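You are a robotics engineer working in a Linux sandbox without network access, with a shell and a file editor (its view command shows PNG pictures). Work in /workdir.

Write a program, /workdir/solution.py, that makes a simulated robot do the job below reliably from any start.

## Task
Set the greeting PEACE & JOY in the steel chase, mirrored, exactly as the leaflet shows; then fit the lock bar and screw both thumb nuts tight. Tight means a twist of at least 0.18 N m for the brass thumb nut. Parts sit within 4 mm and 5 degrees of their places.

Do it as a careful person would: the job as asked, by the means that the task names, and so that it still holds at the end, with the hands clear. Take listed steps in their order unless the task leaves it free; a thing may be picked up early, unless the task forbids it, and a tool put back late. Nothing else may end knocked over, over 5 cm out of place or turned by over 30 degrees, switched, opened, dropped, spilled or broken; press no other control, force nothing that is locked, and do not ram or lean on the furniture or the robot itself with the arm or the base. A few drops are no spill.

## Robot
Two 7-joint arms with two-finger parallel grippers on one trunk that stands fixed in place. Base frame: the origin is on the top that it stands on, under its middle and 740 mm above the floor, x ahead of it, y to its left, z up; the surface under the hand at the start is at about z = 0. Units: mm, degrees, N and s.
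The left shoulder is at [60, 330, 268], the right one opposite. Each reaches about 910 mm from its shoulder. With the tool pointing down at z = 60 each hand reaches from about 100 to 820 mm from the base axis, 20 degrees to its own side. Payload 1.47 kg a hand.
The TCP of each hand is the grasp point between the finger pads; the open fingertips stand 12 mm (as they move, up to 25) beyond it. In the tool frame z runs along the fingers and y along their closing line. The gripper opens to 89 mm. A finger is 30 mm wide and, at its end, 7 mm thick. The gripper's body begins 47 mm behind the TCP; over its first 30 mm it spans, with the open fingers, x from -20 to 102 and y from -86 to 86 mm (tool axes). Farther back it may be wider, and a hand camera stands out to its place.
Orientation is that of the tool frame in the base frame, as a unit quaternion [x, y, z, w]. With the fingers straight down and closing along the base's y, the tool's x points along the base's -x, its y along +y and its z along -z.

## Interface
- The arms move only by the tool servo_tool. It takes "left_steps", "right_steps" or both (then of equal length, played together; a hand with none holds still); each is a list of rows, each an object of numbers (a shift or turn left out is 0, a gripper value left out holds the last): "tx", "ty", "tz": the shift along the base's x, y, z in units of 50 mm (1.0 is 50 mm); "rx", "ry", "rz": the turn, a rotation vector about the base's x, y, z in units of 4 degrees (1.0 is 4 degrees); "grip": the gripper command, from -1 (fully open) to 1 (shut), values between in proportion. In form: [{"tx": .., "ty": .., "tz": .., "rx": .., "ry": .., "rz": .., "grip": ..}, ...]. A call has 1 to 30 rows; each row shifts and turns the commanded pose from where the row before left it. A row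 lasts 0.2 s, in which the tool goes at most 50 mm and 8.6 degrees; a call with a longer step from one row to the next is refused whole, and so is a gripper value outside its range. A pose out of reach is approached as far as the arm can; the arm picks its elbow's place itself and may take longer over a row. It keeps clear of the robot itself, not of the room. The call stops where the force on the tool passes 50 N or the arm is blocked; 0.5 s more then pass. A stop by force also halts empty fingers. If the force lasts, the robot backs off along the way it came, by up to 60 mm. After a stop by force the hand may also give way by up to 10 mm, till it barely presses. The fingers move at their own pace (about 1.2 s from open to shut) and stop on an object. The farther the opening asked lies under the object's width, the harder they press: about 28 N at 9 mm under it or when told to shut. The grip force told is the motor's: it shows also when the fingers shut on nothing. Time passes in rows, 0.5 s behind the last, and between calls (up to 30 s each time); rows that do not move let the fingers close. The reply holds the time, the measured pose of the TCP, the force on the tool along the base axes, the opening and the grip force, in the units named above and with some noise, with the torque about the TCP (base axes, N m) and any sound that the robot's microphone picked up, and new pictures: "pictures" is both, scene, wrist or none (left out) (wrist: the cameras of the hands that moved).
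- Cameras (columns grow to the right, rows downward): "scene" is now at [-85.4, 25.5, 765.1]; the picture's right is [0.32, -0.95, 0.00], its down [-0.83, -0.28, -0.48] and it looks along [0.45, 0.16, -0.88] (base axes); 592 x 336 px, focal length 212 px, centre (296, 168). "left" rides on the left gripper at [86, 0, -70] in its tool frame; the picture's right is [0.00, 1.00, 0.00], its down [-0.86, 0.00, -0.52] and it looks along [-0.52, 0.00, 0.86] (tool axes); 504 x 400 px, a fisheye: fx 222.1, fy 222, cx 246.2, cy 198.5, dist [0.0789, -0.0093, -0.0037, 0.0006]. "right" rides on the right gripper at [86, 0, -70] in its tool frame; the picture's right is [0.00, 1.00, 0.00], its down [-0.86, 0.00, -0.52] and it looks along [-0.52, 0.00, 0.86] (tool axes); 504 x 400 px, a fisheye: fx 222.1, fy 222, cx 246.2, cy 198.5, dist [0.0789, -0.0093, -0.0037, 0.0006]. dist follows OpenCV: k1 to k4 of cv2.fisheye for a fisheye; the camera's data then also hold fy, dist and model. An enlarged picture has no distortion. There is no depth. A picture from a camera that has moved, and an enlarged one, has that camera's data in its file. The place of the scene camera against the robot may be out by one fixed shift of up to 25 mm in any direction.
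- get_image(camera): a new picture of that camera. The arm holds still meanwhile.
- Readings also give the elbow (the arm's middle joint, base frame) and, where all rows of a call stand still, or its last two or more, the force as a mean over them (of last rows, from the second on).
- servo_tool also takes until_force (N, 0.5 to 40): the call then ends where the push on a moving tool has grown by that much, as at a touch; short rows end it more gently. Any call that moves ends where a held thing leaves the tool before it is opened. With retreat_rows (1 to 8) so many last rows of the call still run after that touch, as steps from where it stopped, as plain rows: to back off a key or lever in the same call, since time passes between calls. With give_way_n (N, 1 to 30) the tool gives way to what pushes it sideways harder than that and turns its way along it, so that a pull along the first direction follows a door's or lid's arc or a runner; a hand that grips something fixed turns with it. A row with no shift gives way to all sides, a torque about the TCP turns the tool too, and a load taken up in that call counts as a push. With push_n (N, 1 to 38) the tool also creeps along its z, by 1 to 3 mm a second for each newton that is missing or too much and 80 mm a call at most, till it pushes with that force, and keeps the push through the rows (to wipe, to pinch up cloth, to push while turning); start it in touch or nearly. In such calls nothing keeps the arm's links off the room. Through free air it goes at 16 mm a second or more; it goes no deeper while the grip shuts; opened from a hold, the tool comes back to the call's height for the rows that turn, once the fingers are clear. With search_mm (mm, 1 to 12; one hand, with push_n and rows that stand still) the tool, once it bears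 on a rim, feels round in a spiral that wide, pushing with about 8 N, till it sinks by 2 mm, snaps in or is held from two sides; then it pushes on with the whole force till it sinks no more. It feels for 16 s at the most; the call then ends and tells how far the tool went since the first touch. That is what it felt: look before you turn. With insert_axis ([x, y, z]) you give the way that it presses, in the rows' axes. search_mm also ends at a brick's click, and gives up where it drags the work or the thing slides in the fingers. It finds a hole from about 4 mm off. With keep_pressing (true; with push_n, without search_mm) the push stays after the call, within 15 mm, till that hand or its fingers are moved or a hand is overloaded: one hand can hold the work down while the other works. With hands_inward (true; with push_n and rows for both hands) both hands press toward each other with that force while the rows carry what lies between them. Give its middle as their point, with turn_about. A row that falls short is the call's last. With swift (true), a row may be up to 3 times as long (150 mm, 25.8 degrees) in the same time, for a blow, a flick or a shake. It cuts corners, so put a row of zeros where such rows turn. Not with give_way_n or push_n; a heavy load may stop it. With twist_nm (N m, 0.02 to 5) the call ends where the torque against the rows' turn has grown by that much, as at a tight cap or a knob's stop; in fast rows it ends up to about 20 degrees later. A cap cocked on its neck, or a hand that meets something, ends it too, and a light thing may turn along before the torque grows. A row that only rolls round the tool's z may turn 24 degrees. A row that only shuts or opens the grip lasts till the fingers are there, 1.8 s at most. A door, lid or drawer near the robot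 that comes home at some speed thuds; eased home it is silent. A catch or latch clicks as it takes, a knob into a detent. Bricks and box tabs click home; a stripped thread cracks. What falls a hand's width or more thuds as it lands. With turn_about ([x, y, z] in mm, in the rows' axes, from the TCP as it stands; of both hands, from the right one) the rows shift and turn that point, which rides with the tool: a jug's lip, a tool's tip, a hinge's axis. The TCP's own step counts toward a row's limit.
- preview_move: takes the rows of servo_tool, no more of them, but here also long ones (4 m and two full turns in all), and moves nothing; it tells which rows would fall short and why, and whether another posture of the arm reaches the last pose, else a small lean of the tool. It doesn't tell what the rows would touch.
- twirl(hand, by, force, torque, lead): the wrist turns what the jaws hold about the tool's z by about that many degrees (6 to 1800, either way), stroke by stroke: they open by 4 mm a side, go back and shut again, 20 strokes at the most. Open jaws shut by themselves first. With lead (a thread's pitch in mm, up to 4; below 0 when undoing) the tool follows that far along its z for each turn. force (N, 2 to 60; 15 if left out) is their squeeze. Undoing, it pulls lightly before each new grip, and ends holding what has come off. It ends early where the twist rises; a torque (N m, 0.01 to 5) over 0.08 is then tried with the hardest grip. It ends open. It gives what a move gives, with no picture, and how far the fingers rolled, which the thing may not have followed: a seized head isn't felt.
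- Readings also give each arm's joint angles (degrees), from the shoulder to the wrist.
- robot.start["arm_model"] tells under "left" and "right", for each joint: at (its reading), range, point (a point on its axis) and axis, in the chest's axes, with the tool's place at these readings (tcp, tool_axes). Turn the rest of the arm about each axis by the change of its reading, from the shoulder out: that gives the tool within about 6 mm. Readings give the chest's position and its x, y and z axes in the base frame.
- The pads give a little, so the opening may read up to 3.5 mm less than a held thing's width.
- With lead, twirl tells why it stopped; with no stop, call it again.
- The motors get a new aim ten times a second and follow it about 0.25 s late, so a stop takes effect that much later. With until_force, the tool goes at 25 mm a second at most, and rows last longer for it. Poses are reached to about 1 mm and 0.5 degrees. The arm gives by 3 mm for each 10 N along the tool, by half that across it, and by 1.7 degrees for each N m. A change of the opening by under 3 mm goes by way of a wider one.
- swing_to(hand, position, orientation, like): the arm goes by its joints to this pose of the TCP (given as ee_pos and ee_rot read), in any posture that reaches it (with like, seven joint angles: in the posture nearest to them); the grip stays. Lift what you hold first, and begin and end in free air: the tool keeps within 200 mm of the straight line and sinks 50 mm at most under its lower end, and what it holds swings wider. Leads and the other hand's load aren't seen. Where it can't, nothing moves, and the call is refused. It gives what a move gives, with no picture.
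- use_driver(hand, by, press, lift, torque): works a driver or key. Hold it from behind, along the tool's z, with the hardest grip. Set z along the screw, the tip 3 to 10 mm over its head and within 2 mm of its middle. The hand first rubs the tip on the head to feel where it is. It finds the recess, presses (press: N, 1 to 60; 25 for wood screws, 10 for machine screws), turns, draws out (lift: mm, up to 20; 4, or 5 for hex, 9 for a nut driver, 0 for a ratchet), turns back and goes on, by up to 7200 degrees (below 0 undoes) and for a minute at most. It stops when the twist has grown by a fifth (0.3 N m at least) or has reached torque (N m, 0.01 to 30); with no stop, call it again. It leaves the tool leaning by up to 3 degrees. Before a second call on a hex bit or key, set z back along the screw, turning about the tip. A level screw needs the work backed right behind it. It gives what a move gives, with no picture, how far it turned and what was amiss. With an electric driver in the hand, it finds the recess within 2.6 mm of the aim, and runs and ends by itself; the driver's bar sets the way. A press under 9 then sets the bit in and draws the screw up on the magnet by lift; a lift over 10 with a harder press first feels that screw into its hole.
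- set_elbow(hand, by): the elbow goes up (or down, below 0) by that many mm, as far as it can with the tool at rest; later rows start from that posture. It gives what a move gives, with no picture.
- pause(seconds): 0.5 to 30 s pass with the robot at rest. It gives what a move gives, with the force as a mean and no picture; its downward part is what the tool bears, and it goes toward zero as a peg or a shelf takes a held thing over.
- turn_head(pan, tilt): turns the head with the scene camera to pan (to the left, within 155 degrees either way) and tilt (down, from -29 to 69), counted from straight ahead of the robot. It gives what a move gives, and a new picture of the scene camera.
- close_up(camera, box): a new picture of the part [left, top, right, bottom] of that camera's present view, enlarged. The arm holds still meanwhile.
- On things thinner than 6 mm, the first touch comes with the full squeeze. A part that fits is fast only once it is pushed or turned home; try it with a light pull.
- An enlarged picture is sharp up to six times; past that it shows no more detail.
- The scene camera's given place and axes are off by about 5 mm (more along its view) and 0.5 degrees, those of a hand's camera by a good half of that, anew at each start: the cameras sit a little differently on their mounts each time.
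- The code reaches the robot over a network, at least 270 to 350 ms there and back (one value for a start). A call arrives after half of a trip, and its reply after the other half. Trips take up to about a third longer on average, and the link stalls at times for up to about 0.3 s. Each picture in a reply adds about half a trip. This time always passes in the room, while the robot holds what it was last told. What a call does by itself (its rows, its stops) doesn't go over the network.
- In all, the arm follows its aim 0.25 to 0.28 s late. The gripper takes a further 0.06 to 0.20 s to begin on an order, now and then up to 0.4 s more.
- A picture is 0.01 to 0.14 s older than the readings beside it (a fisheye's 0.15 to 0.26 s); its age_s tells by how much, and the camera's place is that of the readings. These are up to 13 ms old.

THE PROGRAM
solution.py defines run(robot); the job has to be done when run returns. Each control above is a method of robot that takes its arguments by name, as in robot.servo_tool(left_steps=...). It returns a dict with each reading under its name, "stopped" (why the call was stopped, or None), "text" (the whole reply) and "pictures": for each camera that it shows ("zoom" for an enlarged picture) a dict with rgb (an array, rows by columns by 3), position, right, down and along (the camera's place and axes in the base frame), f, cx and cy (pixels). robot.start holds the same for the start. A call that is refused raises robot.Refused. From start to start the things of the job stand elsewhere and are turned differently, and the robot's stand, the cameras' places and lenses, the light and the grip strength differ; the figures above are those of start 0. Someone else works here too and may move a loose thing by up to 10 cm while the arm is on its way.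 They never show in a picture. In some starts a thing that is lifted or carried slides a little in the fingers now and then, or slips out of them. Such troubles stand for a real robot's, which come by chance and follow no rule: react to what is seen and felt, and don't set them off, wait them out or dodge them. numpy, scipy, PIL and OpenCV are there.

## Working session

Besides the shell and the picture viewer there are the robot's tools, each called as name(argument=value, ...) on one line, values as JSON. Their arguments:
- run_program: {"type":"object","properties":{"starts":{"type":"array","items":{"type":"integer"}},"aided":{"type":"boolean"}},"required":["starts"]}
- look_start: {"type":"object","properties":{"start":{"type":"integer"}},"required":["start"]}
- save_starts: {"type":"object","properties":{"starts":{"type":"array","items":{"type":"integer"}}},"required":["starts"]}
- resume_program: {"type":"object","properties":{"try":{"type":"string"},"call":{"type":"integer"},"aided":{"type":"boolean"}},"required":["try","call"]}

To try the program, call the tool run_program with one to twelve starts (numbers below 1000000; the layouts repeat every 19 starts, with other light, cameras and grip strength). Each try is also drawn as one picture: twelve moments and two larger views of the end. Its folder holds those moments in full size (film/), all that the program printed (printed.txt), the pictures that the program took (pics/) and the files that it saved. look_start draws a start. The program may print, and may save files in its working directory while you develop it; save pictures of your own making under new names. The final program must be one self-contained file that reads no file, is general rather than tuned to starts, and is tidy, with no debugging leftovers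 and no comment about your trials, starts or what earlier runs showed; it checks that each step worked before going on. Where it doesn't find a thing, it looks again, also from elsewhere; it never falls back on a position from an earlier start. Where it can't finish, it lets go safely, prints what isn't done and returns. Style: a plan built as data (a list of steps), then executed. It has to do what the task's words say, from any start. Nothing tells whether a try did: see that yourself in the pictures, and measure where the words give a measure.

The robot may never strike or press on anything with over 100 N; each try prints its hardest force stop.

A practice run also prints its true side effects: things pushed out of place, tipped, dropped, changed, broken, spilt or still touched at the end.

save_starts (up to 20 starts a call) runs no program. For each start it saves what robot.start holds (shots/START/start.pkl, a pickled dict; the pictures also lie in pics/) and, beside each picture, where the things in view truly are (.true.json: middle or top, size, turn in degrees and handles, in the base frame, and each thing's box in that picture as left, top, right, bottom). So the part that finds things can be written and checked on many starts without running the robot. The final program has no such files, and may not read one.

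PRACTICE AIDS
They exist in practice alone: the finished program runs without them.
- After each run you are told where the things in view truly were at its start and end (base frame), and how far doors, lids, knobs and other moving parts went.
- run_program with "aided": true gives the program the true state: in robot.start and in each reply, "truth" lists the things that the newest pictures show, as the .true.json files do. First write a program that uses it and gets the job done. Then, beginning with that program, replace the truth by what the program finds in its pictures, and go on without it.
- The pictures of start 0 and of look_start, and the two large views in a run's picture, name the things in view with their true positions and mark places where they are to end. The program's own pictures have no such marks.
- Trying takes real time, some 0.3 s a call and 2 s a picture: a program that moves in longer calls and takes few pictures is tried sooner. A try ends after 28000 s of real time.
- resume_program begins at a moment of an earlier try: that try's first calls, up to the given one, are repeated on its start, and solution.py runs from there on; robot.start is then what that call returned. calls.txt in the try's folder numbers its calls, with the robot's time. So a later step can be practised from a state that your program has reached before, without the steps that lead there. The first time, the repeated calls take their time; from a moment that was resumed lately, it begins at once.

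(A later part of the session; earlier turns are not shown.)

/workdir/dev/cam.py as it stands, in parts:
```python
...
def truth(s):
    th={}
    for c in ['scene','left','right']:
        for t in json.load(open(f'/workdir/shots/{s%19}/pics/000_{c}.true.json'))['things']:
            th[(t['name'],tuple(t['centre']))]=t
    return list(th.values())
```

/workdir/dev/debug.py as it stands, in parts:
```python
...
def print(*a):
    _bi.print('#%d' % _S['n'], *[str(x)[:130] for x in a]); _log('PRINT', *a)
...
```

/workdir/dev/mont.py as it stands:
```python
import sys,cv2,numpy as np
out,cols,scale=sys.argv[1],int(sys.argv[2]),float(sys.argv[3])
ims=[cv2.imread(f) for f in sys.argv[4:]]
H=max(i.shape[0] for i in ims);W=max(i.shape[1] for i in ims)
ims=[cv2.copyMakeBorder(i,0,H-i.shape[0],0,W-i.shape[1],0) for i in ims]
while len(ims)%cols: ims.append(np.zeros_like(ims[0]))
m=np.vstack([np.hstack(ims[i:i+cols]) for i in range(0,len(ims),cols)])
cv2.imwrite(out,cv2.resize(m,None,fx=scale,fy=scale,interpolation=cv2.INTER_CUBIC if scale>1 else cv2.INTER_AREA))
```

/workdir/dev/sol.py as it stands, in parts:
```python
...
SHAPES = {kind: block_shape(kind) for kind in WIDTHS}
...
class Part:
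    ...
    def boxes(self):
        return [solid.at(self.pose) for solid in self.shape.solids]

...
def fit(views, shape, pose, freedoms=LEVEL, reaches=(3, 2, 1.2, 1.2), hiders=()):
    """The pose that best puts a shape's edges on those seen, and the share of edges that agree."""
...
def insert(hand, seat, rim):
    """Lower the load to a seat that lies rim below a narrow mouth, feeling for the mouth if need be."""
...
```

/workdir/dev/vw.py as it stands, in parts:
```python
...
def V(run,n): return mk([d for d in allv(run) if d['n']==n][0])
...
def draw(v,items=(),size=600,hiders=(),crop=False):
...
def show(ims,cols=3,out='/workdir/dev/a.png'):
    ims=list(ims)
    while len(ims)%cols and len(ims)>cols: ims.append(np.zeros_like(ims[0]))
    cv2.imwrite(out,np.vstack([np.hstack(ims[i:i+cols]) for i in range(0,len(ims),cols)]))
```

View /workdir/dev/a.png

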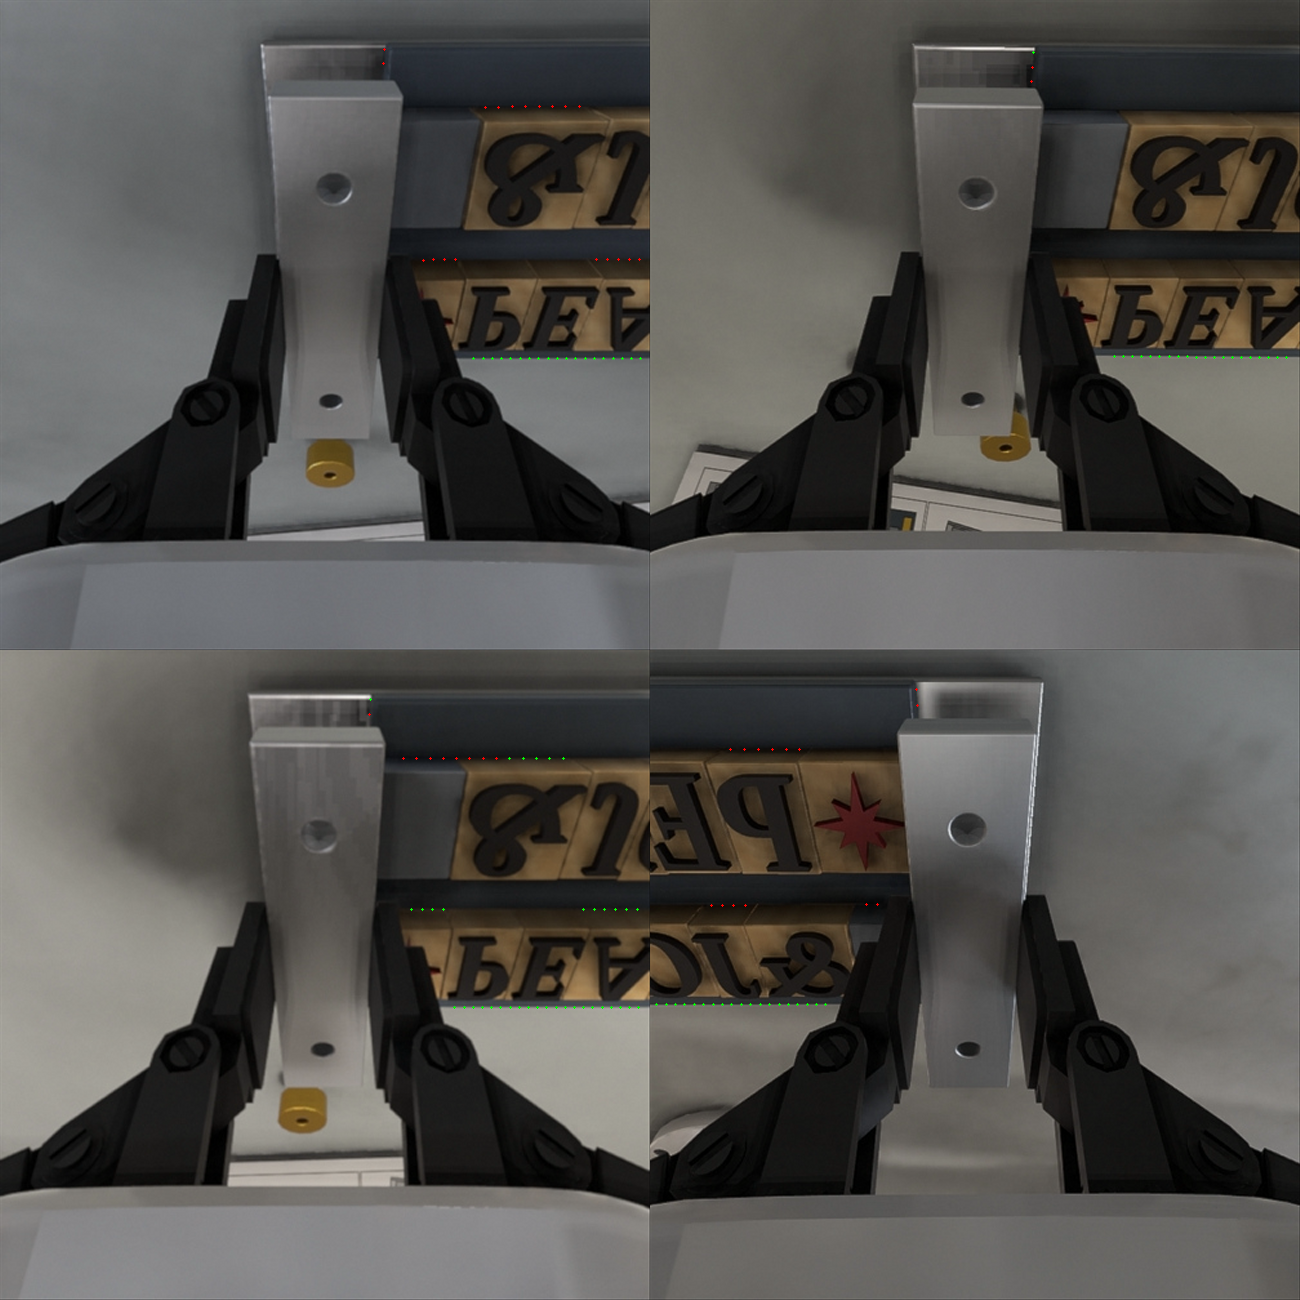

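```bash
cd /workdir/dev && awk '/== check both/,/== fit the lock/' ../runs/010_start1/out.txt | grep "track_chase\|spacer\|star" | cut -c1-170; cat > q.py <<'E'
from vw import *
ims=[]
for run,n in (('010_start1',460),('010_start0',492)):
    v=V(run,n); d=v.d
    hid=[b for k,p in d['fitted'] for b in Part(k,p).boxes()]
    p,a=fit([v],SHAPES['chase'],d['chase'],hiders=hid)
    ims.append(draw(v,[('chase',p)],hiders=hid,size=700))
    k,q=d['fitted'][7]
    hid=[b for i,(k2,p2) in enumerate(d['fitted']) if i!=7 for b in Part(k2,p2).boxes()]+Part('chase',d['chase']).boxes()
    ims.append(draw(v,[(k,q)],hiders=hid,size=700,crop=True))
show(ims,2)
E
python3 q.py
```

```text
   v460 track_chase ['chase'] (243.2 274.5 0.0|-68.8 0.0 0.0) d (0.4 0.3 0.0|0.1 0.0 0.0) a 0.77 
   v460 sees ['star'] (236.8 368.7 8.0|-68.6 0.0 0.0) d (0.4 -0.3 0.0|0.1 0.0 0.0) a 0.93 in chase (-90.1 28.2 8.0|0.1 0.0 0.0)
   v460 sees ['star'] (294.5 219.6 8.0|-68.4 0.0 0.0) d (-0.7 0.4 0.0|0.3 0.0 0.0) a 0.94 in chase (69.8 27.9 8.0|0.3 0.0 0.0)
   v460 sees ['spacer'] (184.5 346.0 8.0|-68.3 0.0 0.0) d (4.0 -0.2 0.0|0.5 0.0 0.0) a 0.88 in chase (-87.9 -28.7 8.0|0.5 0.0 0.0)
   v464 track_chase ['chase'] (243.1 274.6 0.0|-68.8 0.0 0.0) d (-0.1 0.0 0.0|0.0 0.0 0.0) a 0.92 
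   v464 sees ['star'] (236.7 368.8 8.0|-68.7 0.0 0.0) d (0.0 -0.0 0.0|-0.1 0.0 0.0) a 0.93 in chase (-90.1 28.1 8.0|0.1 0.0 0.0)
   v464 sees ['star'] (294.4 219.6 8.0|-68.4 0.0 0.0) d (0.0 -0.1 0.0|0.0 0.0 0.0) a 0.95 in chase (69.8 27.8 8.0|0.3 0.0 0.0)
   v464 sees ['spacer'] (184.5 346.0 8.0|-67.7 0.0 0.0) d (0.1 -0.0 0.0|0.6 0.0 0.0) a 0.88 in chase (-87.8 -28.8 8.0|1.1 0.0 0.0)
   v468 track_chase ['chase'] (243.0 274.4 0.0|-68.8 0.0 0.0) d (0.2 -0.2 0.0|-0.0 0.0 0.0) a 0.97 
   v468 sees ['star'] (236.6 368.5 8.0|-68.7 0.0 0.0) d (0.0 -0.0 0.0|0.0 0.0 0.0) a 0.93 in chase (-90.1 28.1 8.0|0.1 0.0 0.0)
   v468 sees ['star'] (294.2 219.3 8.0|-68.4 0.0 0.0) d (-0.0 -0.0 0.0|0.0 0.0 0.0) a 0.95 in chase (69.8 27.8 8.0|0.4 0.0 0.0)
   v468 sees ['spacer'] (183.7 347.7 8.0|-68.0 0.0 0.0) d (-2.0 0.0 0.0|-0.3 0.0 0.0) a 0.89 in chase (-89.8 -28.8 8.0|0.8 0.0 0.0)
   v468 sees ['spacer'] (242.7 196.4 8.0|-68.9 0.0 0.0) d (-0.5 0.3 0.0|-0.1 0.0 0.0) a 0.74 in chase (72.5 -28.5 8.0|-0.1 0.0 0.0)
```

View /workdir/dev/a.png

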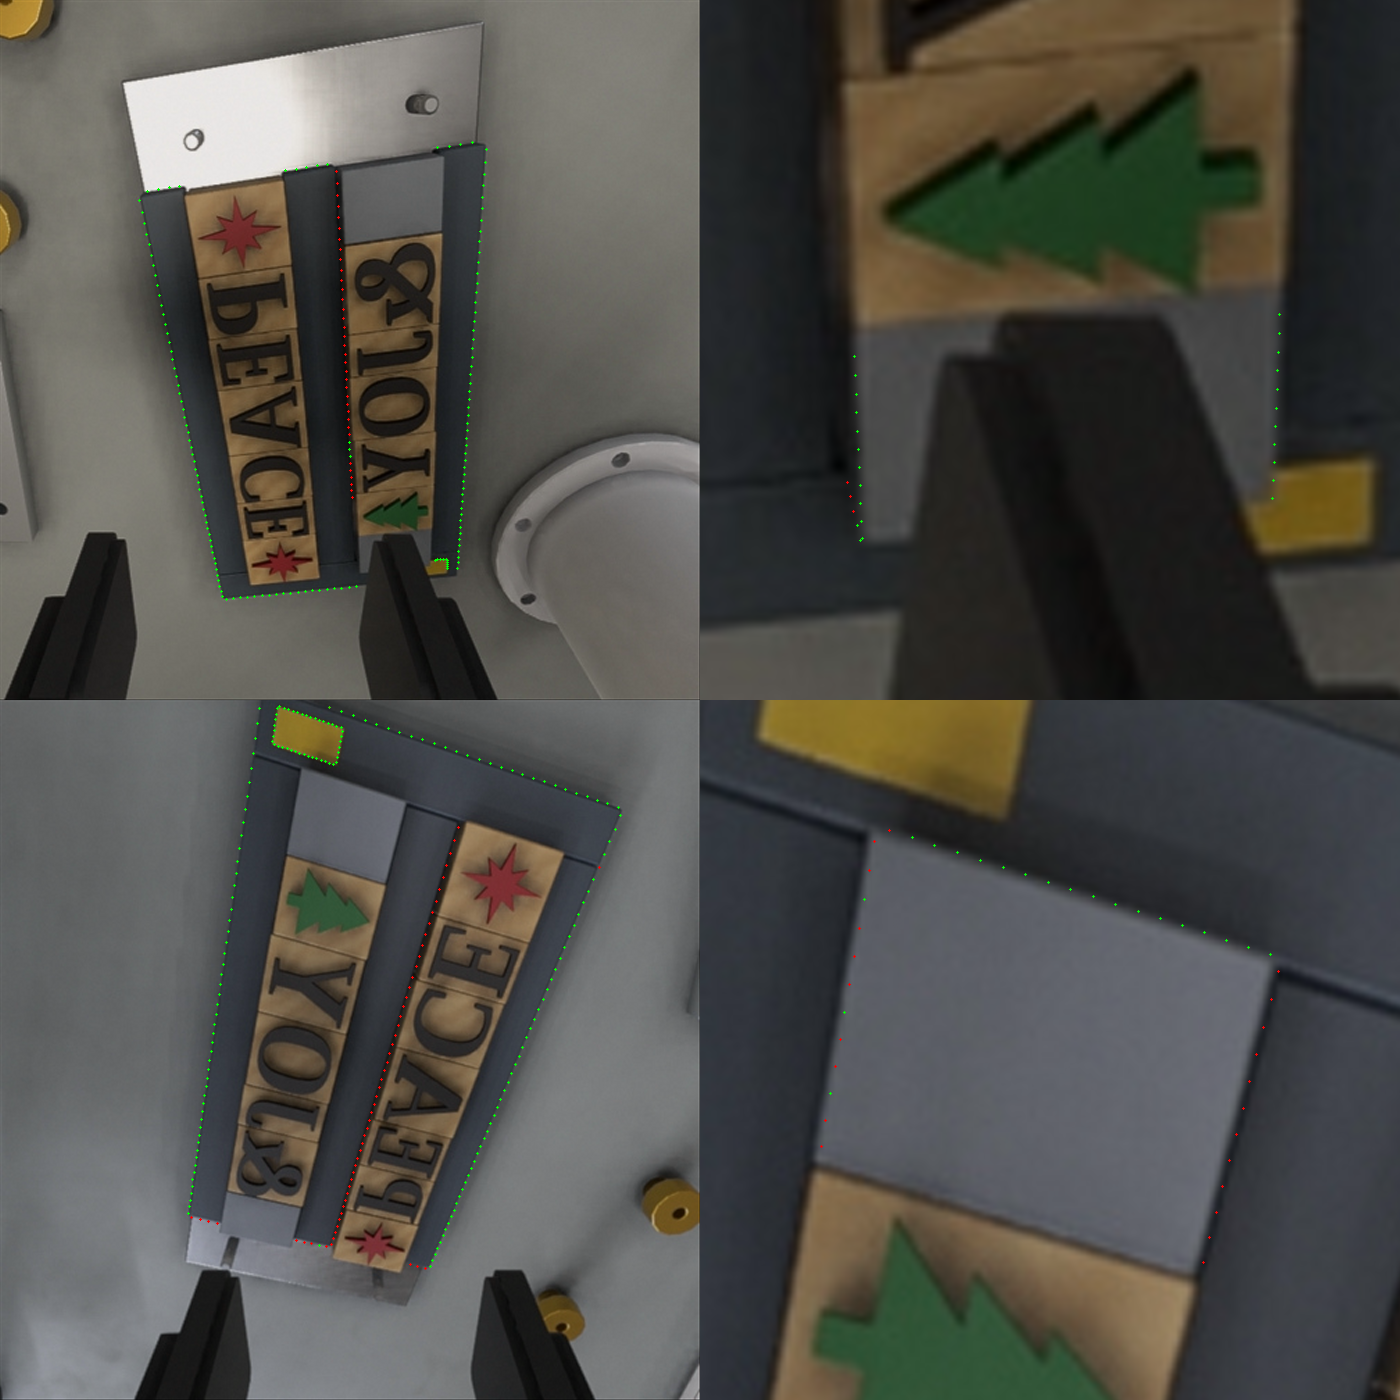

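```bash
cd /workdir && for s in 0 4; do grep -B3 -A1 "left the tool" runs/010_start$s/out.txt | grep -v best_fit | cut -c1-230; echo; done; echo searches; grep -c "search_mm\|\[3, 6, [35]\]" runs/010_start*/out.txt; grep "insert.servo\|set_block.insert " runs/010_start*/out.txt | cut -c1-330 | head; echo; tail -12 runs/010_start4/out.txt | grep -v best_fit | cut -c1-250; cat runs/010_start4/printed.txt | tail -20
```

```text
#677 t935 R pick.grip [1] (229.0 11.8 27.7|167.6 0.5 0.1)  w 28.1 F [-0.1, -0.6, 0.4] J3 42  
#678 t936 R pick.move [3] (226.4 12.0 70.7|167.7 0.5 0.1) load (212.9 -0.6 43.0|-179.9 0.0 0.0) w 28.1 F [-0.4, 0.2, -0.4] J3 48  
#680 t939 R travel.move [8] (239.0 49.0 70.9|-129.8 0.4 -0.1) load (173.9 3.8 43.2|-117.5 -0.1 0.1) w 28.1 F [-0.6, -0.2, -2.4] J3 49  
#681 t942 R travel.move [8] (244.2 88.2 69.7|-67.2 0.1 -0.1) load (134.6 0.5 42.0|-54.8 -0.1 0.4) w 0.2 F [-0.3, -0.6, -0.9] J3 55 STOP stopped in row 8 (right hand): the held thing left the tool 
PRINT fit the lock bar: the bar slipped out of the fingers

   v522 sees ['spacer'] (359.2 334.3 0.0|-83.7 0.0 0.0) d (0.1 -0.1 0.0|0.2 0.0 0.0) a 0.75 
#523 t746 L pick.grip [1] (360.7 328.8 35.8|-83.7 0.2 0.4)  w 36.1 F [-0.5, -0.8, 0.4] J3 14  
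#524 t747 L pick.move [3] (361.6 328.7 78.1|-83.7 0.1 0.2) load (-154.0 125.5 42.3|0.2 -0.2 -0.2) w 35.3 F [-1.0, -0.7, 0.1] J3 14  
#526 t748 L travel.move [7] (361.6 328.2 77.8|-83.8 0.1 0.1) load (-153.5 125.3 42.0|-0.0 -0.1 -0.3) w 0.0 F [-0.9, -0.5, -0.1] J3 14 STOP stopped in row 1 (left hand): the held thing left the tool 
PRINT set spacer as block 7 of line 2: the spacer slipped out of the fingers

searches
runs/010_start0/out.txt:6
runs/010_start1/out.txt:5
runs/010_start4/out.txt:8
runs/010_start5/out.txt:8
runs/010_start0/out.txt:#126 t177 L set_block.insert [3, 6, 3] (308.2 244.9 43.1|77.2 -0.2 0.0) load (-35.5 27.5 8.8|-0.0 -0.1 -0.1) w 36.0 F [1.2, -0.2, 1.0] J3 9 STOP stopped in row 3 (left hand): it sank and bears again, or is held from two sides the left tool went since the first touch: [-1.2, 1.0, -9.4]
runs/010_start0/out.txt:#202 t277 L set_block.insert [3, 6, 3] (294.7 184.7 44.0|-102.7 1.6 0.2) load (22.5 27.8 9.3|-0.6 0.1 0.3) w 35.8 F [-0.5, -0.1, 1.5] J3 29 STOP stopped in row 3 (left hand): it sank and bears again, or is held from two sides the left tool went since the first touch: [-1.0, 1.3, -9.2]
runs/010_start0/out.txt:#227 t308 L set_block.insert [3, 6, 3] (289.6 161.1 44.6|-102.3 0.5 0.1) load (46.6 28.2 8.6|0.1 0.4 -0.2) w 35.9 F [0.4, -0.2, 0.1] J3 27 STOP stopped in row 3 (left hand): it sank and bears again, or is held from two sides the left tool went since the first touch: [-0.8, 0.1, -8.9]
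runs/010_start0/out.txt:#286 t398 L set_block.insert [3, 6, 3] (262.7 306.4 45.8|78.0 -2.1 -1.8) load (-89.3 -28.8 8.4|0.5 -0.7 1.9) w 35.9 F [9.4, -5.5, 0.5] J3 -30  the left tool went since the first touch: [-1.7, 1.7, 0.5]
runs/010_start0/out.txt:#320 t458 R set_block.insert [3, 6, 3] (257.7 280.2 43.9|-101.4 0.3 -0.4) load (-60.6 -28.8 8.5|0.9 0.2 -0.5) w 36.1 F [-5.6, -1.5, 6.2] J3 -4  the right tool went since the first touch: [0.0, -1.5, 0.0]
runs/010_start0/out.txt:#482 t675 L set_block.insert [3, 6, 3] (227.9 148.6 44.3|-101.7 -0.3 -0.1) load (74.7 -29.3 7.4|0.6 0.7 0.3) w 36.1 F [0.6, -0.7, 4.8] J3 28  the left tool went since the first touch: [-0.2, 1.7, -0.1]
runs/010_start1/out.txt:#131 t184 L set_block.insert [3, 6, 3] (273.5 272.5 43.0|111.1 -0.6 0.3) load (7.0 27.3 8.5|0.1 0.1 -0.1) w 36.1 F [0.4, 0.0, 0.7] J3 -6 STOP stopped in row 3 (left hand): it sank and bears again, or is held from two sides the left tool went since the first touch: [-2.7, 0.6, -9.7]
runs/010_start1/out.txt:#158 t224 L set_block.insert [3, 6, 3] (277.7 260.5 43.9|-68.8 0.4 0.3) load (23.1 28.0 8.6|0.2 -0.2 0.5) w 35.9 F [-0.2, 0.4, 0.7] J3 26 STOP stopped in row 3 (left hand): it sank and bears again, or is held from two sides the left tool went since the first touch: [-0.6, -1.2, 0.3]
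runs/010_start1/out.txt:#208 t288 L set_block.insert [3, 6, 3] (280.0 256.6 43.6|-69.1 1.4 -0.1) load (21.7 28.3 9.1|-0.0 0.2 -0.2) w 36.1 F [-0.5, -0.3, 0.8] J3 4 STOP stopped in row 3 (left hand): it sank and bears again, or is held from two sides the left tool went since the first touch: [-0.9, 1.4, -8.9]
runs/010_start1/out.txt:#256 t348 L set_block.insert [3, 6, 3] (296.2 213.5 43.6|-68.5 0.4 0.2) load (73.3 27.7 8.1|0.2 -0.1 0.1) w 35.9 F [0.2, 0.5, 1.0] J3 5 STOP stopped in row 3 (left hand): it sank and bears again, or is held from two sides the left tool went since the first touch: [-1.1, 0.1, -9.2]

PRINT fit the lock bar: the chase is not where it was
#640 t920 L free_hand.move [1] (262.8 67.4 69.5|6.1 0.0 -0.1) load (100.1 0.5 42.9|-0.0 -0.3 -0.3) w 28.0 F [-0.5, 0.6, -1.6] J3 -48  
#641   preview {'left_steps': 2} left hand would fall short: row 1, 2 (row 1: the arm would meet the other arm; short by 9.0 mm and 0.0 degrees; no clear posture reaches the last pose from here; it does with the tool turned by [-15.0, -2.0, 0.0] degr
#642   preview {'left_steps': 3} left hand would fall short: row 2, 3 (row 2: the arm would meet the other arm; short by 10.0 mm and 0.0 degrees; no clear posture reaches the last pose from here; it does with the tool turned by [-15.0, -2.0, 0.0] deg
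#643   preview {'left_steps': 3} left hand would fall short: row 1, 2, 3 (row 1: the arm would meet the other arm; short by 8.0 mm and 0.0 degrees; no clear posture reaches the last pose from here; it does with the tool turned by [-15.0, -2.0, 0.0] d
#644   preview {'left_steps': 4} left hand would fall short: row 3, 4 (row 3: the arm would meet the other arm; short by 11.0 mm and 0.0 degrees; no clear posture reaches the last pose from here; it does with the tool turned by [-15.0, -2.0, 0.0] deg
#645   preview {'left_steps': 5} left hand would fall short: row 4, 5 (row 4: the arm would meet the other arm; short by 13.0 mm and 0.0 degrees; no clear posture reaches the last pose from here; it does with the tool turned by [-15.0, -2.0, 0.0] deg
#646   preview {'left_steps': 5} left hand would fall short: row 4, 5 (row 4: the arm would meet the other arm; short by 12.0 mm and 0.0 degrees; no clear posture reaches the last pose from here; it does with the tool turned by [-15.0, -2.0, 0.0] deg
#647   preview {'left_steps': 5} left hand would fall short: row 4, 5 (row 4: the arm would meet the other arm; short by 12.0 mm and 0.0 degrees; no clear posture reaches the last pose from here; it does with the tool turned by [-15.0, -2.0, 0.0] deg
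#648   preview {'left_steps': 6} left hand would fall short: row 5, 6 (row 5: the arm would meet the other arm; short by 12.0 mm and 0.0 degrees; no clear posture reaches the last pose from here; it does with the tool turned by [-15.0, -2.0, 0.0] deg
#649   preview {'left_steps': 6} left hand would fall short: row 5, 6 (row 5: the arm would meet the other arm; short by 12.0 mm and 0.0 degrees; no clear posture reaches the last pose from here; it does with the tool turned by [-15.0, -2.0, 0.0] deg
#650   preview {'left_steps': 5} left hand would fall short: row 4, 5 (row 4: the arm would meet the other arm; short by 10.0 mm and 0.0 degrees; no clear posture reaches the last pose from here; it does with the tool turned by [-15.0, -2.0, 0.0] deg
  File "solution.py", line 1612, in run
    try: _run(_Rob(robot))
         ~~~~^^^^^^^^^^^^^
  File "solution.py", line 1550, in run
    carry_out(bench, left[0])
    ~~~~~~~~~^^^^^^^^^^^^^^^^
  File "solution.py", line 1608, in carry_out
    return _carry_out(bench, step)
  File "solution.py", line 1540, in carry_out
    free_hand(bench, hand)
    ~~~~~~~~~^^^^^^^^^^^^^
  File "solution.py", line 1352, in free_hand
    return put_down(bench, hand, pose)
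  File "solution.py", line 1265, in put_down
    bench.travel(hand, shifted(pose, (0, 0, CARRY)) @ inverse(hand.load.pose))
    ~~~~~~~~~~~~^^^^^^^^^^^^^^^^^^^^^^^^^^^^^^^^^^^^^^^^^^^^^^^^^^^^^^^^^^^^^^
  File "solution.py", line 1042, in travel
    raise Setback(f"the {hand.side} hand has no clear way to where it is needed")
<run_path>.Setback: the left hand has no clear way to where it is needed
```

```bash
cd /workdir && awk '/== set C as/,/== set A as/' runs/010_start5/out.txt | cut -c1-200; grep -h "set_block.feel" runs/010_start*/out.txt | awk '{for(i=1;i<=NF;i++) if($i=="F") printf "%s%s%s %s | ", $(i+1),$(i+2),$(i+3), ($0~/STOP/?"S":"-"); if(NR%7==0) print ""}'
```

```text
== set C as block 3 of line 1 cpu 15
#115 t161 L travel.move [8] (404.6 112.5 127.2|84.4 0.1 -0.5)  w 44.7 F [-0.8, 0.2, 0.1] J3 10  
#116 t163 L pick.grip [1] (404.0 110.8 126.9|84.3 0.1 -0.5)  w 44.7 F [-0.1, 0.1, -0.1] J3 10  
   v117 sees ['C'] (407.4 116.7 0.0|-96.0 0.0 0.0) d (0.1 -0.4 0.0|-0.1 0.0 0.0) a 0.97 
#118 t165 L pick.move [3] (407.5 112.4 59.1|83.8 0.0 0.2)  w 44.7 F [0.4, -0.4, 0.0] J3 10  
#119 t166 L settle.move [1] (407.0 112.3 56.8|83.8 0.0 0.2)  w 44.7 F [-0.3, -0.3, 0.0] J3 10  
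#120 t168 L pick.feel [6, 3.0] (407.8 113.7 36.0|83.8 0.0 0.2)  w 44.7 F [-0.1, -0.2, 0.0] J3 10  
   v121 sees ['C'] (407.2 116.7 0.0|-96.1 0.0 0.0) d (0.0 -0.2 0.0|-0.1 0.0 0.0) a 0.93 
#122 t170 L pick.grip [1] (407.8 113.6 36.2|84.3 0.0 0.2)  w 36.4 F [0.0, 0.5, -0.5] J3 10  
#123 t172 L pick.move [3] (407.4 116.1 78.9|84.3 0.0 0.2) load (196.4 85.5 42.7|-11.3 0.0 0.0) w 36.4 F [-1.1, 0.0, -0.2] J3 10  
#125 t174 L travel.move [7] (327.5 337.2 77.0|94.9 0.1 -0.1) load (-30.9 25.6 40.8|-0.7 -0.1 0.2) w 36.4 F [-0.2, -0.1, -0.8] J3 -7  
   v126 best_fit ['C'] (327.8 339.0 42.3|-85.1 -0.1 0.3) d (0.7 0.9 1.3|0.3 -0.1 0.0) a 0.91 in chase (-29.6 26.9 42.3|-0.4 -0.1 0.3)
   v126 track_chase ['chase'] (303.7 307.0 0.0|-84.8 0.0 0.0) d (0.1 -0.1 0.0|0.0 0.0 0.0) a 0.83 
#127 t177 L insert.move [3] (331.2 341.9 55.9|95.5 -0.4 0.2) load (-34.8 30.5 21.0|0.2 0.3 -0.1) w 36.4 F [-0.2, 0.8, -0.3] J3 -7  
#128 t178 L settle.move [1] (329.0 341.6 56.3|95.5 0.0 0.0) load (-34.5 28.4 21.4|0.2 -0.1 0.2) w 36.4 F [0.2, 0.2, 0.3] J3 -7  
#129 t179 L settle.move [1] (330.1 342.2 56.5|95.0 0.0 0.0) load (-35.0 29.6 21.6|-0.3 -0.1 0.2) w 36.4 F [0.7, -0.3, 0.2] J3 -8  
#130 t180 L settle.move [1] (328.6 342.6 56.3|95.5 0.0 0.0) load (-35.5 28.1 21.4|0.2 -0.1 0.2) w 36.4 F [-0.5, -0.3, 0.3] J3 -8  
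#131 t182 L insert.feel [11, 3.0] (328.7 342.9 53.0|95.5 -0.2 0.6) load (-35.9 27.9 18.1|0.2 0.1 -0.5) w 36.4 F [0.7, 0.0, -0.4] J3 -7 STOP stopped in row 5 (left hand): touch 
#132 t191 L set_block.insert [3, 6, 3] (329.2 345.2 44.3|95.4 0.0 0.9) load (-38.0 28.4 9.4|0.1 -0.1 -0.7) w 36.4 F [-1.0, -1.1, 1.8] J3 -8 STOP stopped in row 3 (left hand): it sank and bears again, 
#133 t192 L insert.move [2] (329.4 345.0 46.6|95.4 0.0 0.9) load (-37.8 28.6 11.7|0.1 -0.1 -0.7) w 36.4 F [-0.8, -0.1, 0.0] J3 -8  
#134 t194 L insert.feel [3, 3.0] (329.5 345.2 44.4|95.4 0.0 0.9) load (-38.0 28.7 9.5|0.1 -0.1 -0.7) w 36.4 F [0.1, 0.4, -1.1] J3 -8 STOP stopped in row 3 (left hand): touch 
#135 t195 L set_block.feel [1, 5] (329.4 345.4 44.5|95.3 0.1 0.8) load (-38.1 28.7 9.6|-0.1 -0.2 -0.7) w 36.4 F [0.1, -2.4, 0.6] J3 -8  
#136 t196 L release.grip [1] (329.0 346.3 44.6|95.3 0.1 0.8)  w 44.8 F [1.2, 0.1, -0.5] J3 -9  
#137 t198 L draw_back.move [3] (329.5 346.3 108.7|95.3 0.1 0.7)  w 44.8 F [0.1, -0.1, 0.4] J3 -8  
   v138 sees ['C'] (328.5 348.4 8.0|-84.8 0.0 0.0) d (-0.9 -0.2 0.0|0.1 0.0 0.0) a 0.97 in chase (-39.0 28.5 8.0|-0.0 0.0 0.0)
== set A as block 4 of line 1 cpu 15
[-0.1,-0.9,0.7] S | [-1.3,-0.3,0.5] S | [-1.4,-3.3,0.4] - | [-0.7,-1.2,0.1] - | [-1.7,-1.9,-0.2] - | [0.0,-0.8,0.0] - | [0.8,0.5,-0.4] - | 
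[8.8,-4.6,2.6] - | [-5.6,-3.0,4.7] - | [-0.1,0.1,-0.5] - | [-0.2,-0.7,0.7] S | [0.6,-2.2,-1.4] - | [-1.7,-0.8,0.6] - | [2.9,-3.6,-0.9] - | 
[2.3,1.0,-0.9] - | [-0.2,-1.3,-0.7] - | [0.7,-0.4,-0.3] - | [2.0,-0.3,1.0] - | [-0.2,0.1,-0.4] - | [-0.1,0.1,0.0] - | [0.8,1.0,0.2] - | 
[-2.3,-1.4,0.0] - | [0.0,0.1,0.4] - | [3.4,0.7,0.1] - | [-2.1,-2.3,1.1] - | [-3.7,-2.8,1.7] S | [-1.5,-0.2,-0.4] - | [0.0,0.4,0.7] - | 
[1.0,0.4,0.5] - | [1.0,0.0,-0.3] - | [1.5,-0.7,0.7] - | [-0.2,0.2,0.0] - | [-2.4,-2.5,-0.5] - | [0.8,-2.0,1.9] - | [1.0,-0.5,-0.2] - | 
[0.0,-0.3,0.2] - | [-1.3,-1.7,3.9] - | [-1.5,-3.0,1.7] - | [-2.3,-2.3,-0.2] - | [0.5,-3.2,4.0] - | [-0.5,-2.2,1.9] - | [0.1,-0.5,0.5] - | 
[-0.6,-1.3,0.4] - | [0.7,0.0,-0.4] - | [-0.5,-1.9,0.6] S | [0.1,-2.4,0.6] - | [0.5,0.1,-0.5] - | [-0.6,0.0,0.9] S | [-0.4,-1.5,2.0] - | 
[-0.4,-0.4,0.0] - | [0.6,-1.7,-1.3] S | [0.5,-0.4,-0.5] S | [1.1,0.7,0.2] - | [-1.2,-2.2,0.4] S | [0.3,-0.7,-0.1] - | [-0.8,-0.4,0.9] S | 
[0.8,-2.0,-0.7] - | 
```

```bash
cd /workdir && grep -h -B2 "set_block.insert " runs/010_start*/out.txt | grep -v "^--" | sed -E 's/\([^)]*\) load//; s/STOP stopped in row [0-9]+ \([a-z]+ hand\): //; s/the (left|right) tool went since the first touch//; s/it sank and bears again, or is held from two sides/SANK/; s/J3 -?[0-9]+//; s/w [0-9.]+ //; s/(settle.move|insert.feel|set_block.insert|insert.move)//' | awk '{printf "%s ", $0; if(NR%3==0) print ""}' | sed -E 's/F \[[^]]*\] +#/#/' | cut -c1-330
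```

```text
#124 t172 L  [1]  (-35.0 28.7 20.1|-0.1 0.2 0.0) #125 t173 L  [10, 3.0]  (-35.2 28.8 18.4|-0.1 0.2 0.0) F [-0.1, 0.4, -0.5]  touch  #126 t177 L  [3, 6, 3]  (-35.5 27.5 8.8|-0.0 -0.1 -0.1) F [1.2, -0.2, 1.0]  SANK : [-1.2, 1.0, -9.4] 
#200 t272 L  [1]  (23.2 28.7 21.1|0.1 0.1 0.1) #201 t274 L  [11, 3.0]  (23.5 28.8 18.8|0.1 0.1 0.1) F [-0.3, 0.6, 1.0]  touch  #202 t277 L  [3, 6, 3]  (22.5 27.8 9.3|-0.6 0.1 0.3) F [-0.5, -0.1, 1.5]  SANK : [-1.0, 1.3, -9.2] 
#225 t303 L  [3]  (46.8 28.7 20.3|0.4 0.1 0.2) #226 t305 L  [10, 3.0]  (46.9 29.1 17.7|0.3 0.1 0.2) F [0.4, 0.1, 0.9]  touch  #227 t308 L  [3, 6, 3]  (46.6 28.2 8.6|0.1 0.4 -0.2) F [0.4, -0.2, 0.1]  SANK : [-0.8, 0.1, -8.9] 
#284 t378 L  [1]  (-88.5 -28.2 20.6|0.1 0.2 0.2) #285 t380 L  [11, 3.0]  (-88.6 -28.3 17.0|0.1 0.0 -0.3) F [0.0, -0.4, 0.0]  touch  #286 t398 L  [3, 6, 3]  (-89.3 -28.8 8.4|0.5 -0.7 1.9) F [9.4, -5.5, 0.5]   : [-1.7, 1.7, 0.5] 
#318 t437 R  [1]  (-62.1 -28.2 21.0|0.0 0.0 -0.0) #319 t440 R  [11, 3.0]  (-61.5 -28.7 17.4|0.0 0.0 -0.0) F [-0.5, -0.6, -0.4]  touch  #320 t458 R  [3, 6, 3]  (-60.6 -28.8 8.5|0.9 0.2 -0.5) F [-5.6, -1.5, 6.2]   : [0.0, -1.5, 0.0] 
#480 t655 L  [1]  (76.1 -28.9 21.1|0.2 -0.1 -0.3) #481 t657 L  [11, 3.0]  (76.4 -28.7 14.0|-0.3 -0.3 0.1) F [0.6, -0.5, -0.8]  touch  #482 t675 L  [3, 6, 3]  (74.7 -29.3 7.4|0.6 0.7 0.3) F [0.6, -0.7, 4.8]   : [-0.2, 1.7, -0.1] 
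#129 t177 L  [1]  (8.0 29.2 21.2|-0.1 0.3 0.3) #130 t178 L  [11, 3.0]  (8.3 29.4 18.5|-0.1 0.2 0.4) F [-0.1, 0.5, -0.9]  touch  #131 t184 L  [3, 6, 3]  (7.0 27.3 8.5|0.1 0.1 -0.1) F [0.4, 0.0, 0.7]  SANK : [-2.7, 0.6, -9.7] 
#156 t215 L  [3]  (21.8 28.7 20.4|-0.2 -0.3 -0.1) #157 t217 L  [10, 3.0]  (21.9 29.0 17.6|-0.0 -0.4 0.1) F [-0.4, 0.0, 0.0]  touch  #158 t224 L  [3, 6, 3]  (23.1 28.0 8.6|0.2 -0.2 0.5) F [-0.2, 0.4, 0.7]  SANK : [-0.6, -1.2, 0.3] 
#206 t283 L  [1]  (23.3 28.4 20.2|0.1 -0.1 0.1) #207 t285 L  [10, 3.0]  (23.1 28.7 18.0|0.1 -0.1 0.1) F [-0.9, 0.1, -1.2]  touch  #208 t288 L  [3, 6, 3]  (21.7 28.3 9.1|-0.0 0.2 -0.2) F [-0.5, -0.3, 0.8]  SANK : [-0.9, 1.4, -8.9] 
#254 t342 L  [1]  (74.5 29.0 21.1|-0.1 0.4 0.3) #255 t344 L  [11, 3.0]  (73.4 28.9 17.6|-0.1 0.3 0.2) F [-1.0, 0.2, 0.9]  touch  #256 t348 L  [3, 6, 3]  (73.3 27.7 8.1|0.2 -0.1 0.1) F [0.2, 0.5, 1.0]  SANK : [-1.1, 0.1, -9.2] 
#393 t531 L  [1]  (48.3 -28.0 20.7|0.0 -0.1 0.2) #394 t533 L  [11, 3.0]  (48.8 -27.9 17.4|0.0 -0.1 0.2) F [-0.4, -0.3, 0.8]  touch  #395 t536 L  [3, 6, 3]  (48.9 -28.4 8.4|-0.1 0.3 0.0) F [-0.5, 0.0, 1.1]  SANK : [-0.3, -0.3, -8.9] 
#148 t199 L  [1]  (-34.3 28.4 22.5|0.2 0.1 0.0) #149 t201 L  [12, 3.0]  (-34.7 28.9 17.6|0.2 0.1 -0.1) F [0.3, 0.0, 1.1]  touch  #150 t204 L  [3, 6, 3]  (-35.0 28.1 8.5|0.2 0.2 -0.1) F [-1.1, 0.1, 1.3]  SANK : [-0.8, 0.3, -9.1] 
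#273 t376 L  [1]  (46.5 28.0 20.5|0.2 -0.1 0.2) #274 t378 L  [11, 3.0]  (47.5 28.9 17.9|0.2 0.1 0.2) F [0.1, 0.4, 2.0]  touch  #275 t381 L  [3, 6, 3]  (46.6 28.3 8.8|0.3 -0.2 -0.3) F [-0.2, -0.1, 0.3]  SANK : [-0.4, 1.2, -9.1] 
#301 t414 R  [3]  (74.6 28.3 20.9|0.4 -0.4 -0.1) #302 t416 R  [11, 3.0]  (74.6 29.2 17.8|0.4 -0.4 -0.1) F [0.4, -0.7, 0.6]  touch  #303 t419 R  [3, 6, 3]  (74.1 28.8 8.5|-0.1 -0.0 0.2) F [-0.4, 0.3, 0.3]  SANK : [-0.3, -0.4, -9.1] 
#352 t480 R  [1]  (-64.3 -29.6 21.8|-0.2 0.2 -0.1) #353 t482 R  [12, 3.0]  (-64.1 -28.7 17.6|-0.2 0.2 0.0) F [0.8, -0.6, -0.1]  touch  #354 t499 R  [3, 6, 3]  (-61.6 -28.2 9.0|0.3 0.0 -0.5) F [-0.2, -0.1, 1.3]  SANK : [1.3, -2.6, 0.2] 
#404 t565 L  [1]  (-35.2 -28.8 20.4|0.1 0.2 0.1) #405 t567 L  [10, 3.0]  (-35.9 -29.4 18.4|0.1 0.1 0.1) F [1.1, -0.4, 0.8]  touch  #406 t574 L  [3, 6, 3]  (-36.5 -27.9 8.6|0.1 -0.3 -0.3) F [-1.1, -1.1, 1.7]  SANK : [0.8, 1.7, 0.2] 
#436 t610 R  [1]  (-5.5 -29.3 20.0|0.1 -0.1 -0.2) #437 t612 R  [10, 3.0]  (-5.3 -28.4 17.3|-0.1 -0.1 -0.1) F [0.8, 0.1, 0.1]  touch  #438 t630 R  [3, 6, 3]  (-5.0 -27.8 8.5|-0.1 -0.1 0.0) F [-0.7, -0.8, 5.7]   : [0.4, -0.5, 0.0] 
#470 t671 L  [1]  (19.5 -29.5 20.8|-0.3 -0.2 -0.3) #471 t673 L  [11, 3.0]  (20.0 -28.9 17.5|-0.2 -0.2 -0.3) F [0.6, 0.4, -0.5]  touch  #472 t680 L  [3, 6, 3]  (21.3 -29.0 8.7|1.1 0.0 0.3) F [1.8, -0.2, 0.1]  SANK : [-0.4, -1.6, 0.1] 
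#605 t858 L  [1]  (76.7 -28.4 20.6|-0.0 0.1 0.4) #606 t862 L  [11, 3.0]  (76.1 -28.5 11.8|-0.0 -0.0 0.2) F [0.5, -1.3, -0.5]  touch  #607 t880 L  [3, 6, 3]  (75.8 -28.4 7.9|0.5 0.5 -0.6) F [-1.4, 2.5, 5.6]   : [0.7, 0.4, 0.1] 
#103 t144 L  [1]  (-59.8 28.9 20.9|0.0 0.2 0.2) #104 t145 L  [11, 3.0]  (-60.3 29.2 19.3|-0.1 0.2 0.2) F [0.3, -0.8, 0.4]  touch  #105 t149 L  [3, 6, 3]  (-59.8 28.6 9.9|0.6 0.5 -0.3) F [0.0, -1.1, 0.8]  SANK : [-0.5, -0.5, -9.3] 
#130 t180 L  [1]  (-35.5 28.1 21.4|0.2 -0.1 0.2) #131 t182 L  [11, 3.0]  (-35.9 27.9 18.1|0.2 0.1 -0.5) F [0.7, 0.0, -0.4]  touch  #132 t191 L  [3, 6, 3]  (-38.0 28.4 9.4|0.1 -0.1 -0.7) F [-1.0, -1.1, 1.8]  SANK : [0.5, 2.0, 0.2] 
#159 t226 L  [1]  (-4.6 29.8 21.2|0.1 -0.3 0.3) #160 t227 L  [11, 3.0]  (-3.9 30.1 18.9|0.1 -0.3 0.3) F [-0.4, -0.5, 0.7]  touch  #161 t232 L  [3, 6, 3]  (-5.4 28.1 9.2|0.1 -0.4 0.7) F [1.5, -0.3, 0.5]  SANK : [-3.2, 1.6, -9.7] 
#212 t296 L  [1]  (23.8 27.8 19.8|-0.2 0.1 -0.1) #213 t298 L  [10, 3.0]  (23.1 28.6 12.3|0.4 0.1 -0.0) F [0.0, -1.1, 0.0]  touch  #214 t307 L  [3, 6, 3]  (23.6 28.6 9.2|0.6 -0.6 1.4) F [0.1, 0.3, 0.8]  SANK : [-1.3, -0.1, -0.2] 
#263 t369 R  [1]  (74.7 28.5 21.5|-0.1 0.2 0.1) #264 t371 R  [11, 3.0]  (75.2 28.5 17.1|-0.1 -0.2 -0.1) F [-0.9, 0.4, -0.1]  touch  #265 t380 R  [3, 6, 3]  (74.0 27.7 8.7|-0.1 -0.3 0.6) F [-0.1, 0.3, 0.8]  SANK : [-1.0, 0.1, 0.2] 
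#320 t451 L  [1]  (-62.9 -27.8 20.5|-0.1 0.2 0.0) #321 t452 L  [11, 3.0]  (-62.1 -27.5 19.2|-0.1 0.2 0.0) F [0.0, 0.5, -0.5]  touch  #322 t456 L  [3, 6, 3]  (-61.9 -29.3 9.2|0.2 0.2 -0.1) F [0.0, -0.1, 0.0]  SANK : [-1.7, -0.1, -9.7] 
#484 t668 L  [1]  (47.2 -29.0 21.3|-0.1 -0.2 -0.3) #485 t670 L  [11, 3.0]  (47.1 -28.0 18.8|-0.1 -0.2 -0.3) F [-0.3, 0.0, 0.2]  touch  #486 t678 L  [3, 6, 3]  (48.8 -28.8 9.2|0.2 -0.3 0.4) F [0.7, -0.3, 0.3]  SANK : [-0.8, -1.8, 0.1] 
#511 t710 L  [1]  (79.9 -28.7 21.0|-0.0 -0.1 0.1) #512 t712 L  [11, 3.0]  (79.5 -27.7 17.6|-0.0 -0.1 0.1) F [-0.6, -0.1, 1.3]  touch  #513 t715 L  [3, 6, 3]  (79.9 -28.7 8.2|0.5 -0.2 -0.2) F [-1.2, 0.6, 1.0]  SANK : [-0.7, 0.0, -9.1] 
```

```bash
cd /workdir && ls shots | head -30 | tr '\n' ' '; cat dev/cam.py | head -30; python3 - <<'E'
import sys; sys.path.insert(0,'dev')
from cam import *
import collections
S=collections.defaultdict(list)
for s in range(19):
    t=truth(s)
    for k,v in (t.items() if isinstance(t,dict) else [(x['name'],x) for x in t]):
        S[k].append(v)
for k,v in S.items(): print(k,len(v),{a:b for a,b in v[0].items() if a not in('name','box')})
E
```

```text
0 1 10 11 12 13 14 15 16 17 18 19 2 3 4 5 6 7 8 9 import numpy as np,cv2,json,pickle
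def load(f):
    d=json.load(open(f.replace('.png','.json'))); d['rgb']=cv2.imread(f)[:,:,::-1].copy(); return d
def proj(c,P):
    Rm=np.array([c['right'],c['down'],c['along']]); q=(np.asarray(P)-np.array(c['position']))@Rm.T
    if c.get('model')=='fisheye':
        r=np.hypot(q[...,0],q[...,1])+1e-9; th=np.arctan2(r,q[...,2]); k=c['dist']
        td=th*(1+k[0]*th**2+k[1]*th**4+k[2]*th**6+k[3]*th**8)
        return np.stack([c['cx']+c['f']*td*q[...,0]/r,c['cy']+c['fy']*td*q[...,1]/r],-1)
    z=np.maximum(q[...,2],1e-3)
    return np.stack([c['cx']+c['f']*q[...,0]/z,c['cy']+c.get('fy',c['f'])*q[...,1]/z],-1)
def ortho(c,x0,x1,y0,y1,res,z):
    X,Y=np.meshgrid(np.arange(x1,x0,-res),np.arange(y1,y0,-res),indexing='ij')
    uv=proj(c,np.stack([X,Y,np.full_like(X,z,dtype=float)],-1)).astype(np.float32)
    return cv2.remap(c['rgb'],uv[...,0],uv[...,1],cv2.INTER_LINEAR)
def truth(s):
    th={}
    for c in ['scene','left','right']:
        for t in json.load(open(f'/workdir/shots/{s%19}/pics/000_{c}.true.json'))['things']:
            th[(t['name'],tuple(t['centre']))]=t
    return list(th.values())
steel type chase 19 {'centre': [274.0, 219.0, 16.0], 'size': [246.0, 128.0, 32.0], 'yaw': -103.0, 'tilt': 0, 'foot_top_z': [0.0, 32.0]}
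red star type 38 {'centre': [145.0, -51.0, 12.0], 'size': [30.0, 36.0, 23.0], 'yaw': -89.0, 'tilt': 0, 'foot_top_z': [0.0, 23.0]}
letter e type 38 {'centre': [201.0, 441.0, 12.0], 'size': [23.0, 36.0, 23.0], 'yaw': -65.0, 'tilt': 0, 'foot_top_z': [0.0, 23.0]}
letter c type 19 {'centre': [443.0, 72.0, 12.0], 'size': [27.0, 36.0, 23.0], 'yaw': -87.0, 'tilt': 0, 'foot_top_z': [0.0, 23.0]}
letter a type 19 {'centre': [345.0, 487.0, 12.0], 'size': [33.0, 36.0, 23.0], 'yaw': -87.0, 'tilt': 0, 'foot_top_z': [0.0, 23.0]}
letter p type 19 {'centre': [279.0, 410.0, 12.0], 'size': [25.0, 36.0, 23.0], 'yaw': -136.0, 'tilt': 0, 'foot_top_z': [0.0, 23.0]}
grey spacer 38 {'centre': [364.0, 398.0, 10.0], 'size': [25.0, 36.0, 20.0], 'yaw': -91.0, 'tilt': 0, 'foot_top_z': [0.0, 20.0]}
green tree type 19 {'centre': [358.0, -60.0, 12.0], 'size': [26.0, 36.0, 23.0], 'yaw': -52.0, 'tilt': 0, 'foot_top_z': [0.0, 23.0]}
letter y type 19 {'centre': [145.0, 384.0, 12.0], 'size': [29.0, 36.0, 23.0], 'yaw': -84.0, 'tilt': 0, 'foot_top_z': [0.0, 23.0]}
letter o type 19 {'centre': [172.0, 24.0, 12.0], 'size': [31.0, 36.0, 23.0], 'yaw': -65.0, 'tilt': 0, 'foot_top_z': [0.0, 23.0]}
letter j type 19 {'centre': [267.0, 462.0, 12.0], 'size': [19.0, 36.0, 23.0], 'yaw': -82.0, 'tilt': 0, 'foot_top_z': [0.0, 23.0]}
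ampersand type 19 {'centre': [282.0, 40.0, 12.0], 'size': [35.0, 36.0, 23.0], 'yaw': -96.0, 'tilt': 0, 'foot_top_z': [0.0, 23.0]}
alloy lock bar 19 {'centre': [423.0, 318.0, 6.0], 'size': [28.0, 124.0, 12.0], 'yaw': 7.0, 'tilt': 0, 'foot_top_z': [0.0, 12.0]}
```

```bash
cd /workdir && ls runs/010_start4 runs/010_start4/film | head -40
```

```text
runs/010_start4:
calls.txt
film
film.png
out.txt
pics
printed.txt
solution.py
views.pkl

runs/010_start4/film:
00_0s.png
01_34s.png
02_79s.png
03_113s.png
04_161s.png
05_223s.png
06_278s.png
07_384s.png
08_526s.png
09_665s.png
10_781s.png
11_924s.png
```

View /workdir/runs/010_start4/film.png

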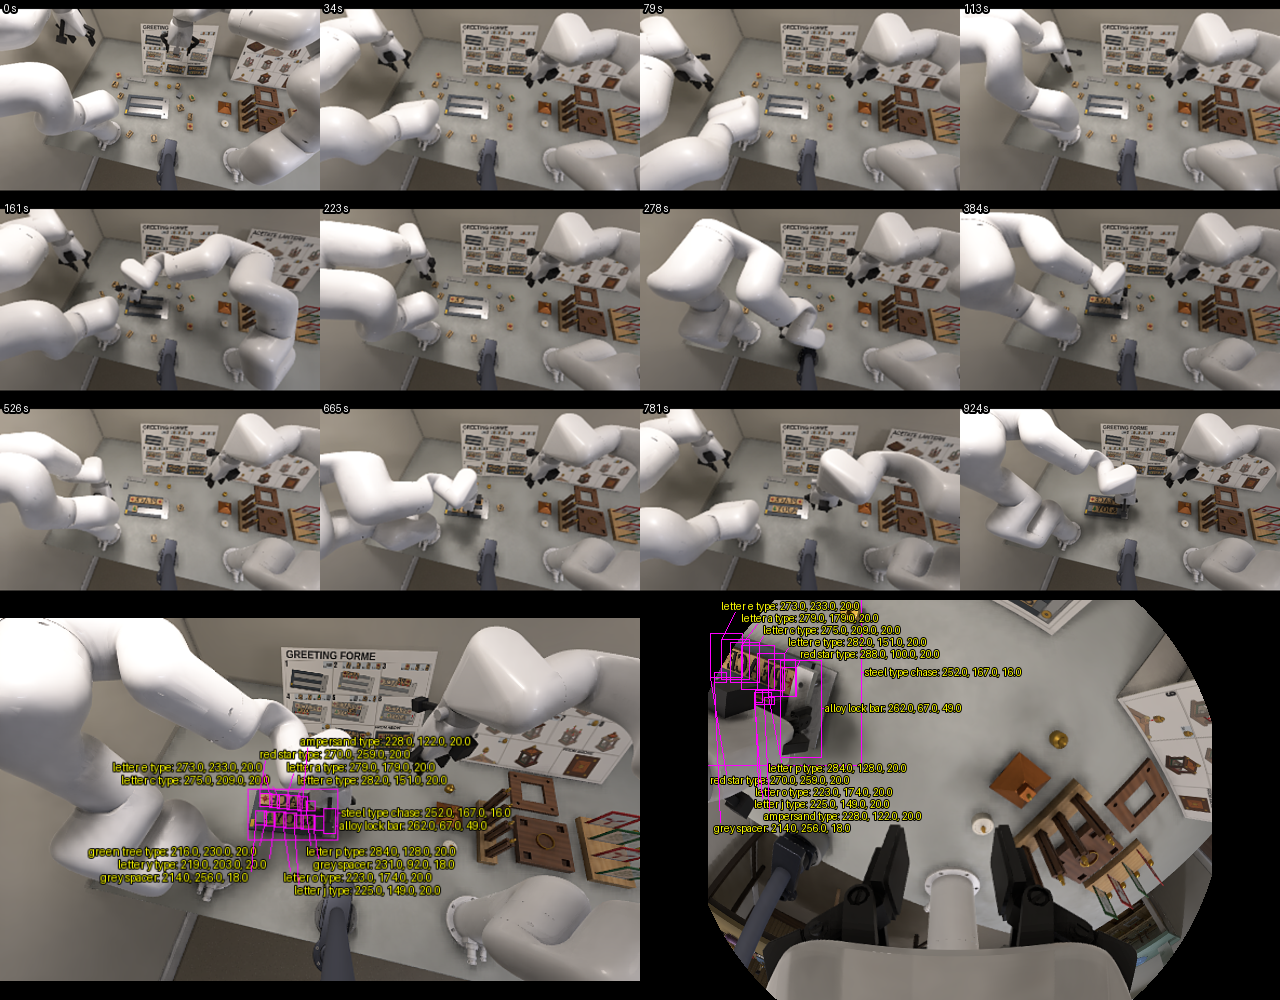

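```bash
cd /workdir && python3 dev/mont.py dev/b.png 4 0.75 $(for s in $(seq 0 18); do echo shots/$s/pics/000_scene.png; done)
```

```text
(no output)
```

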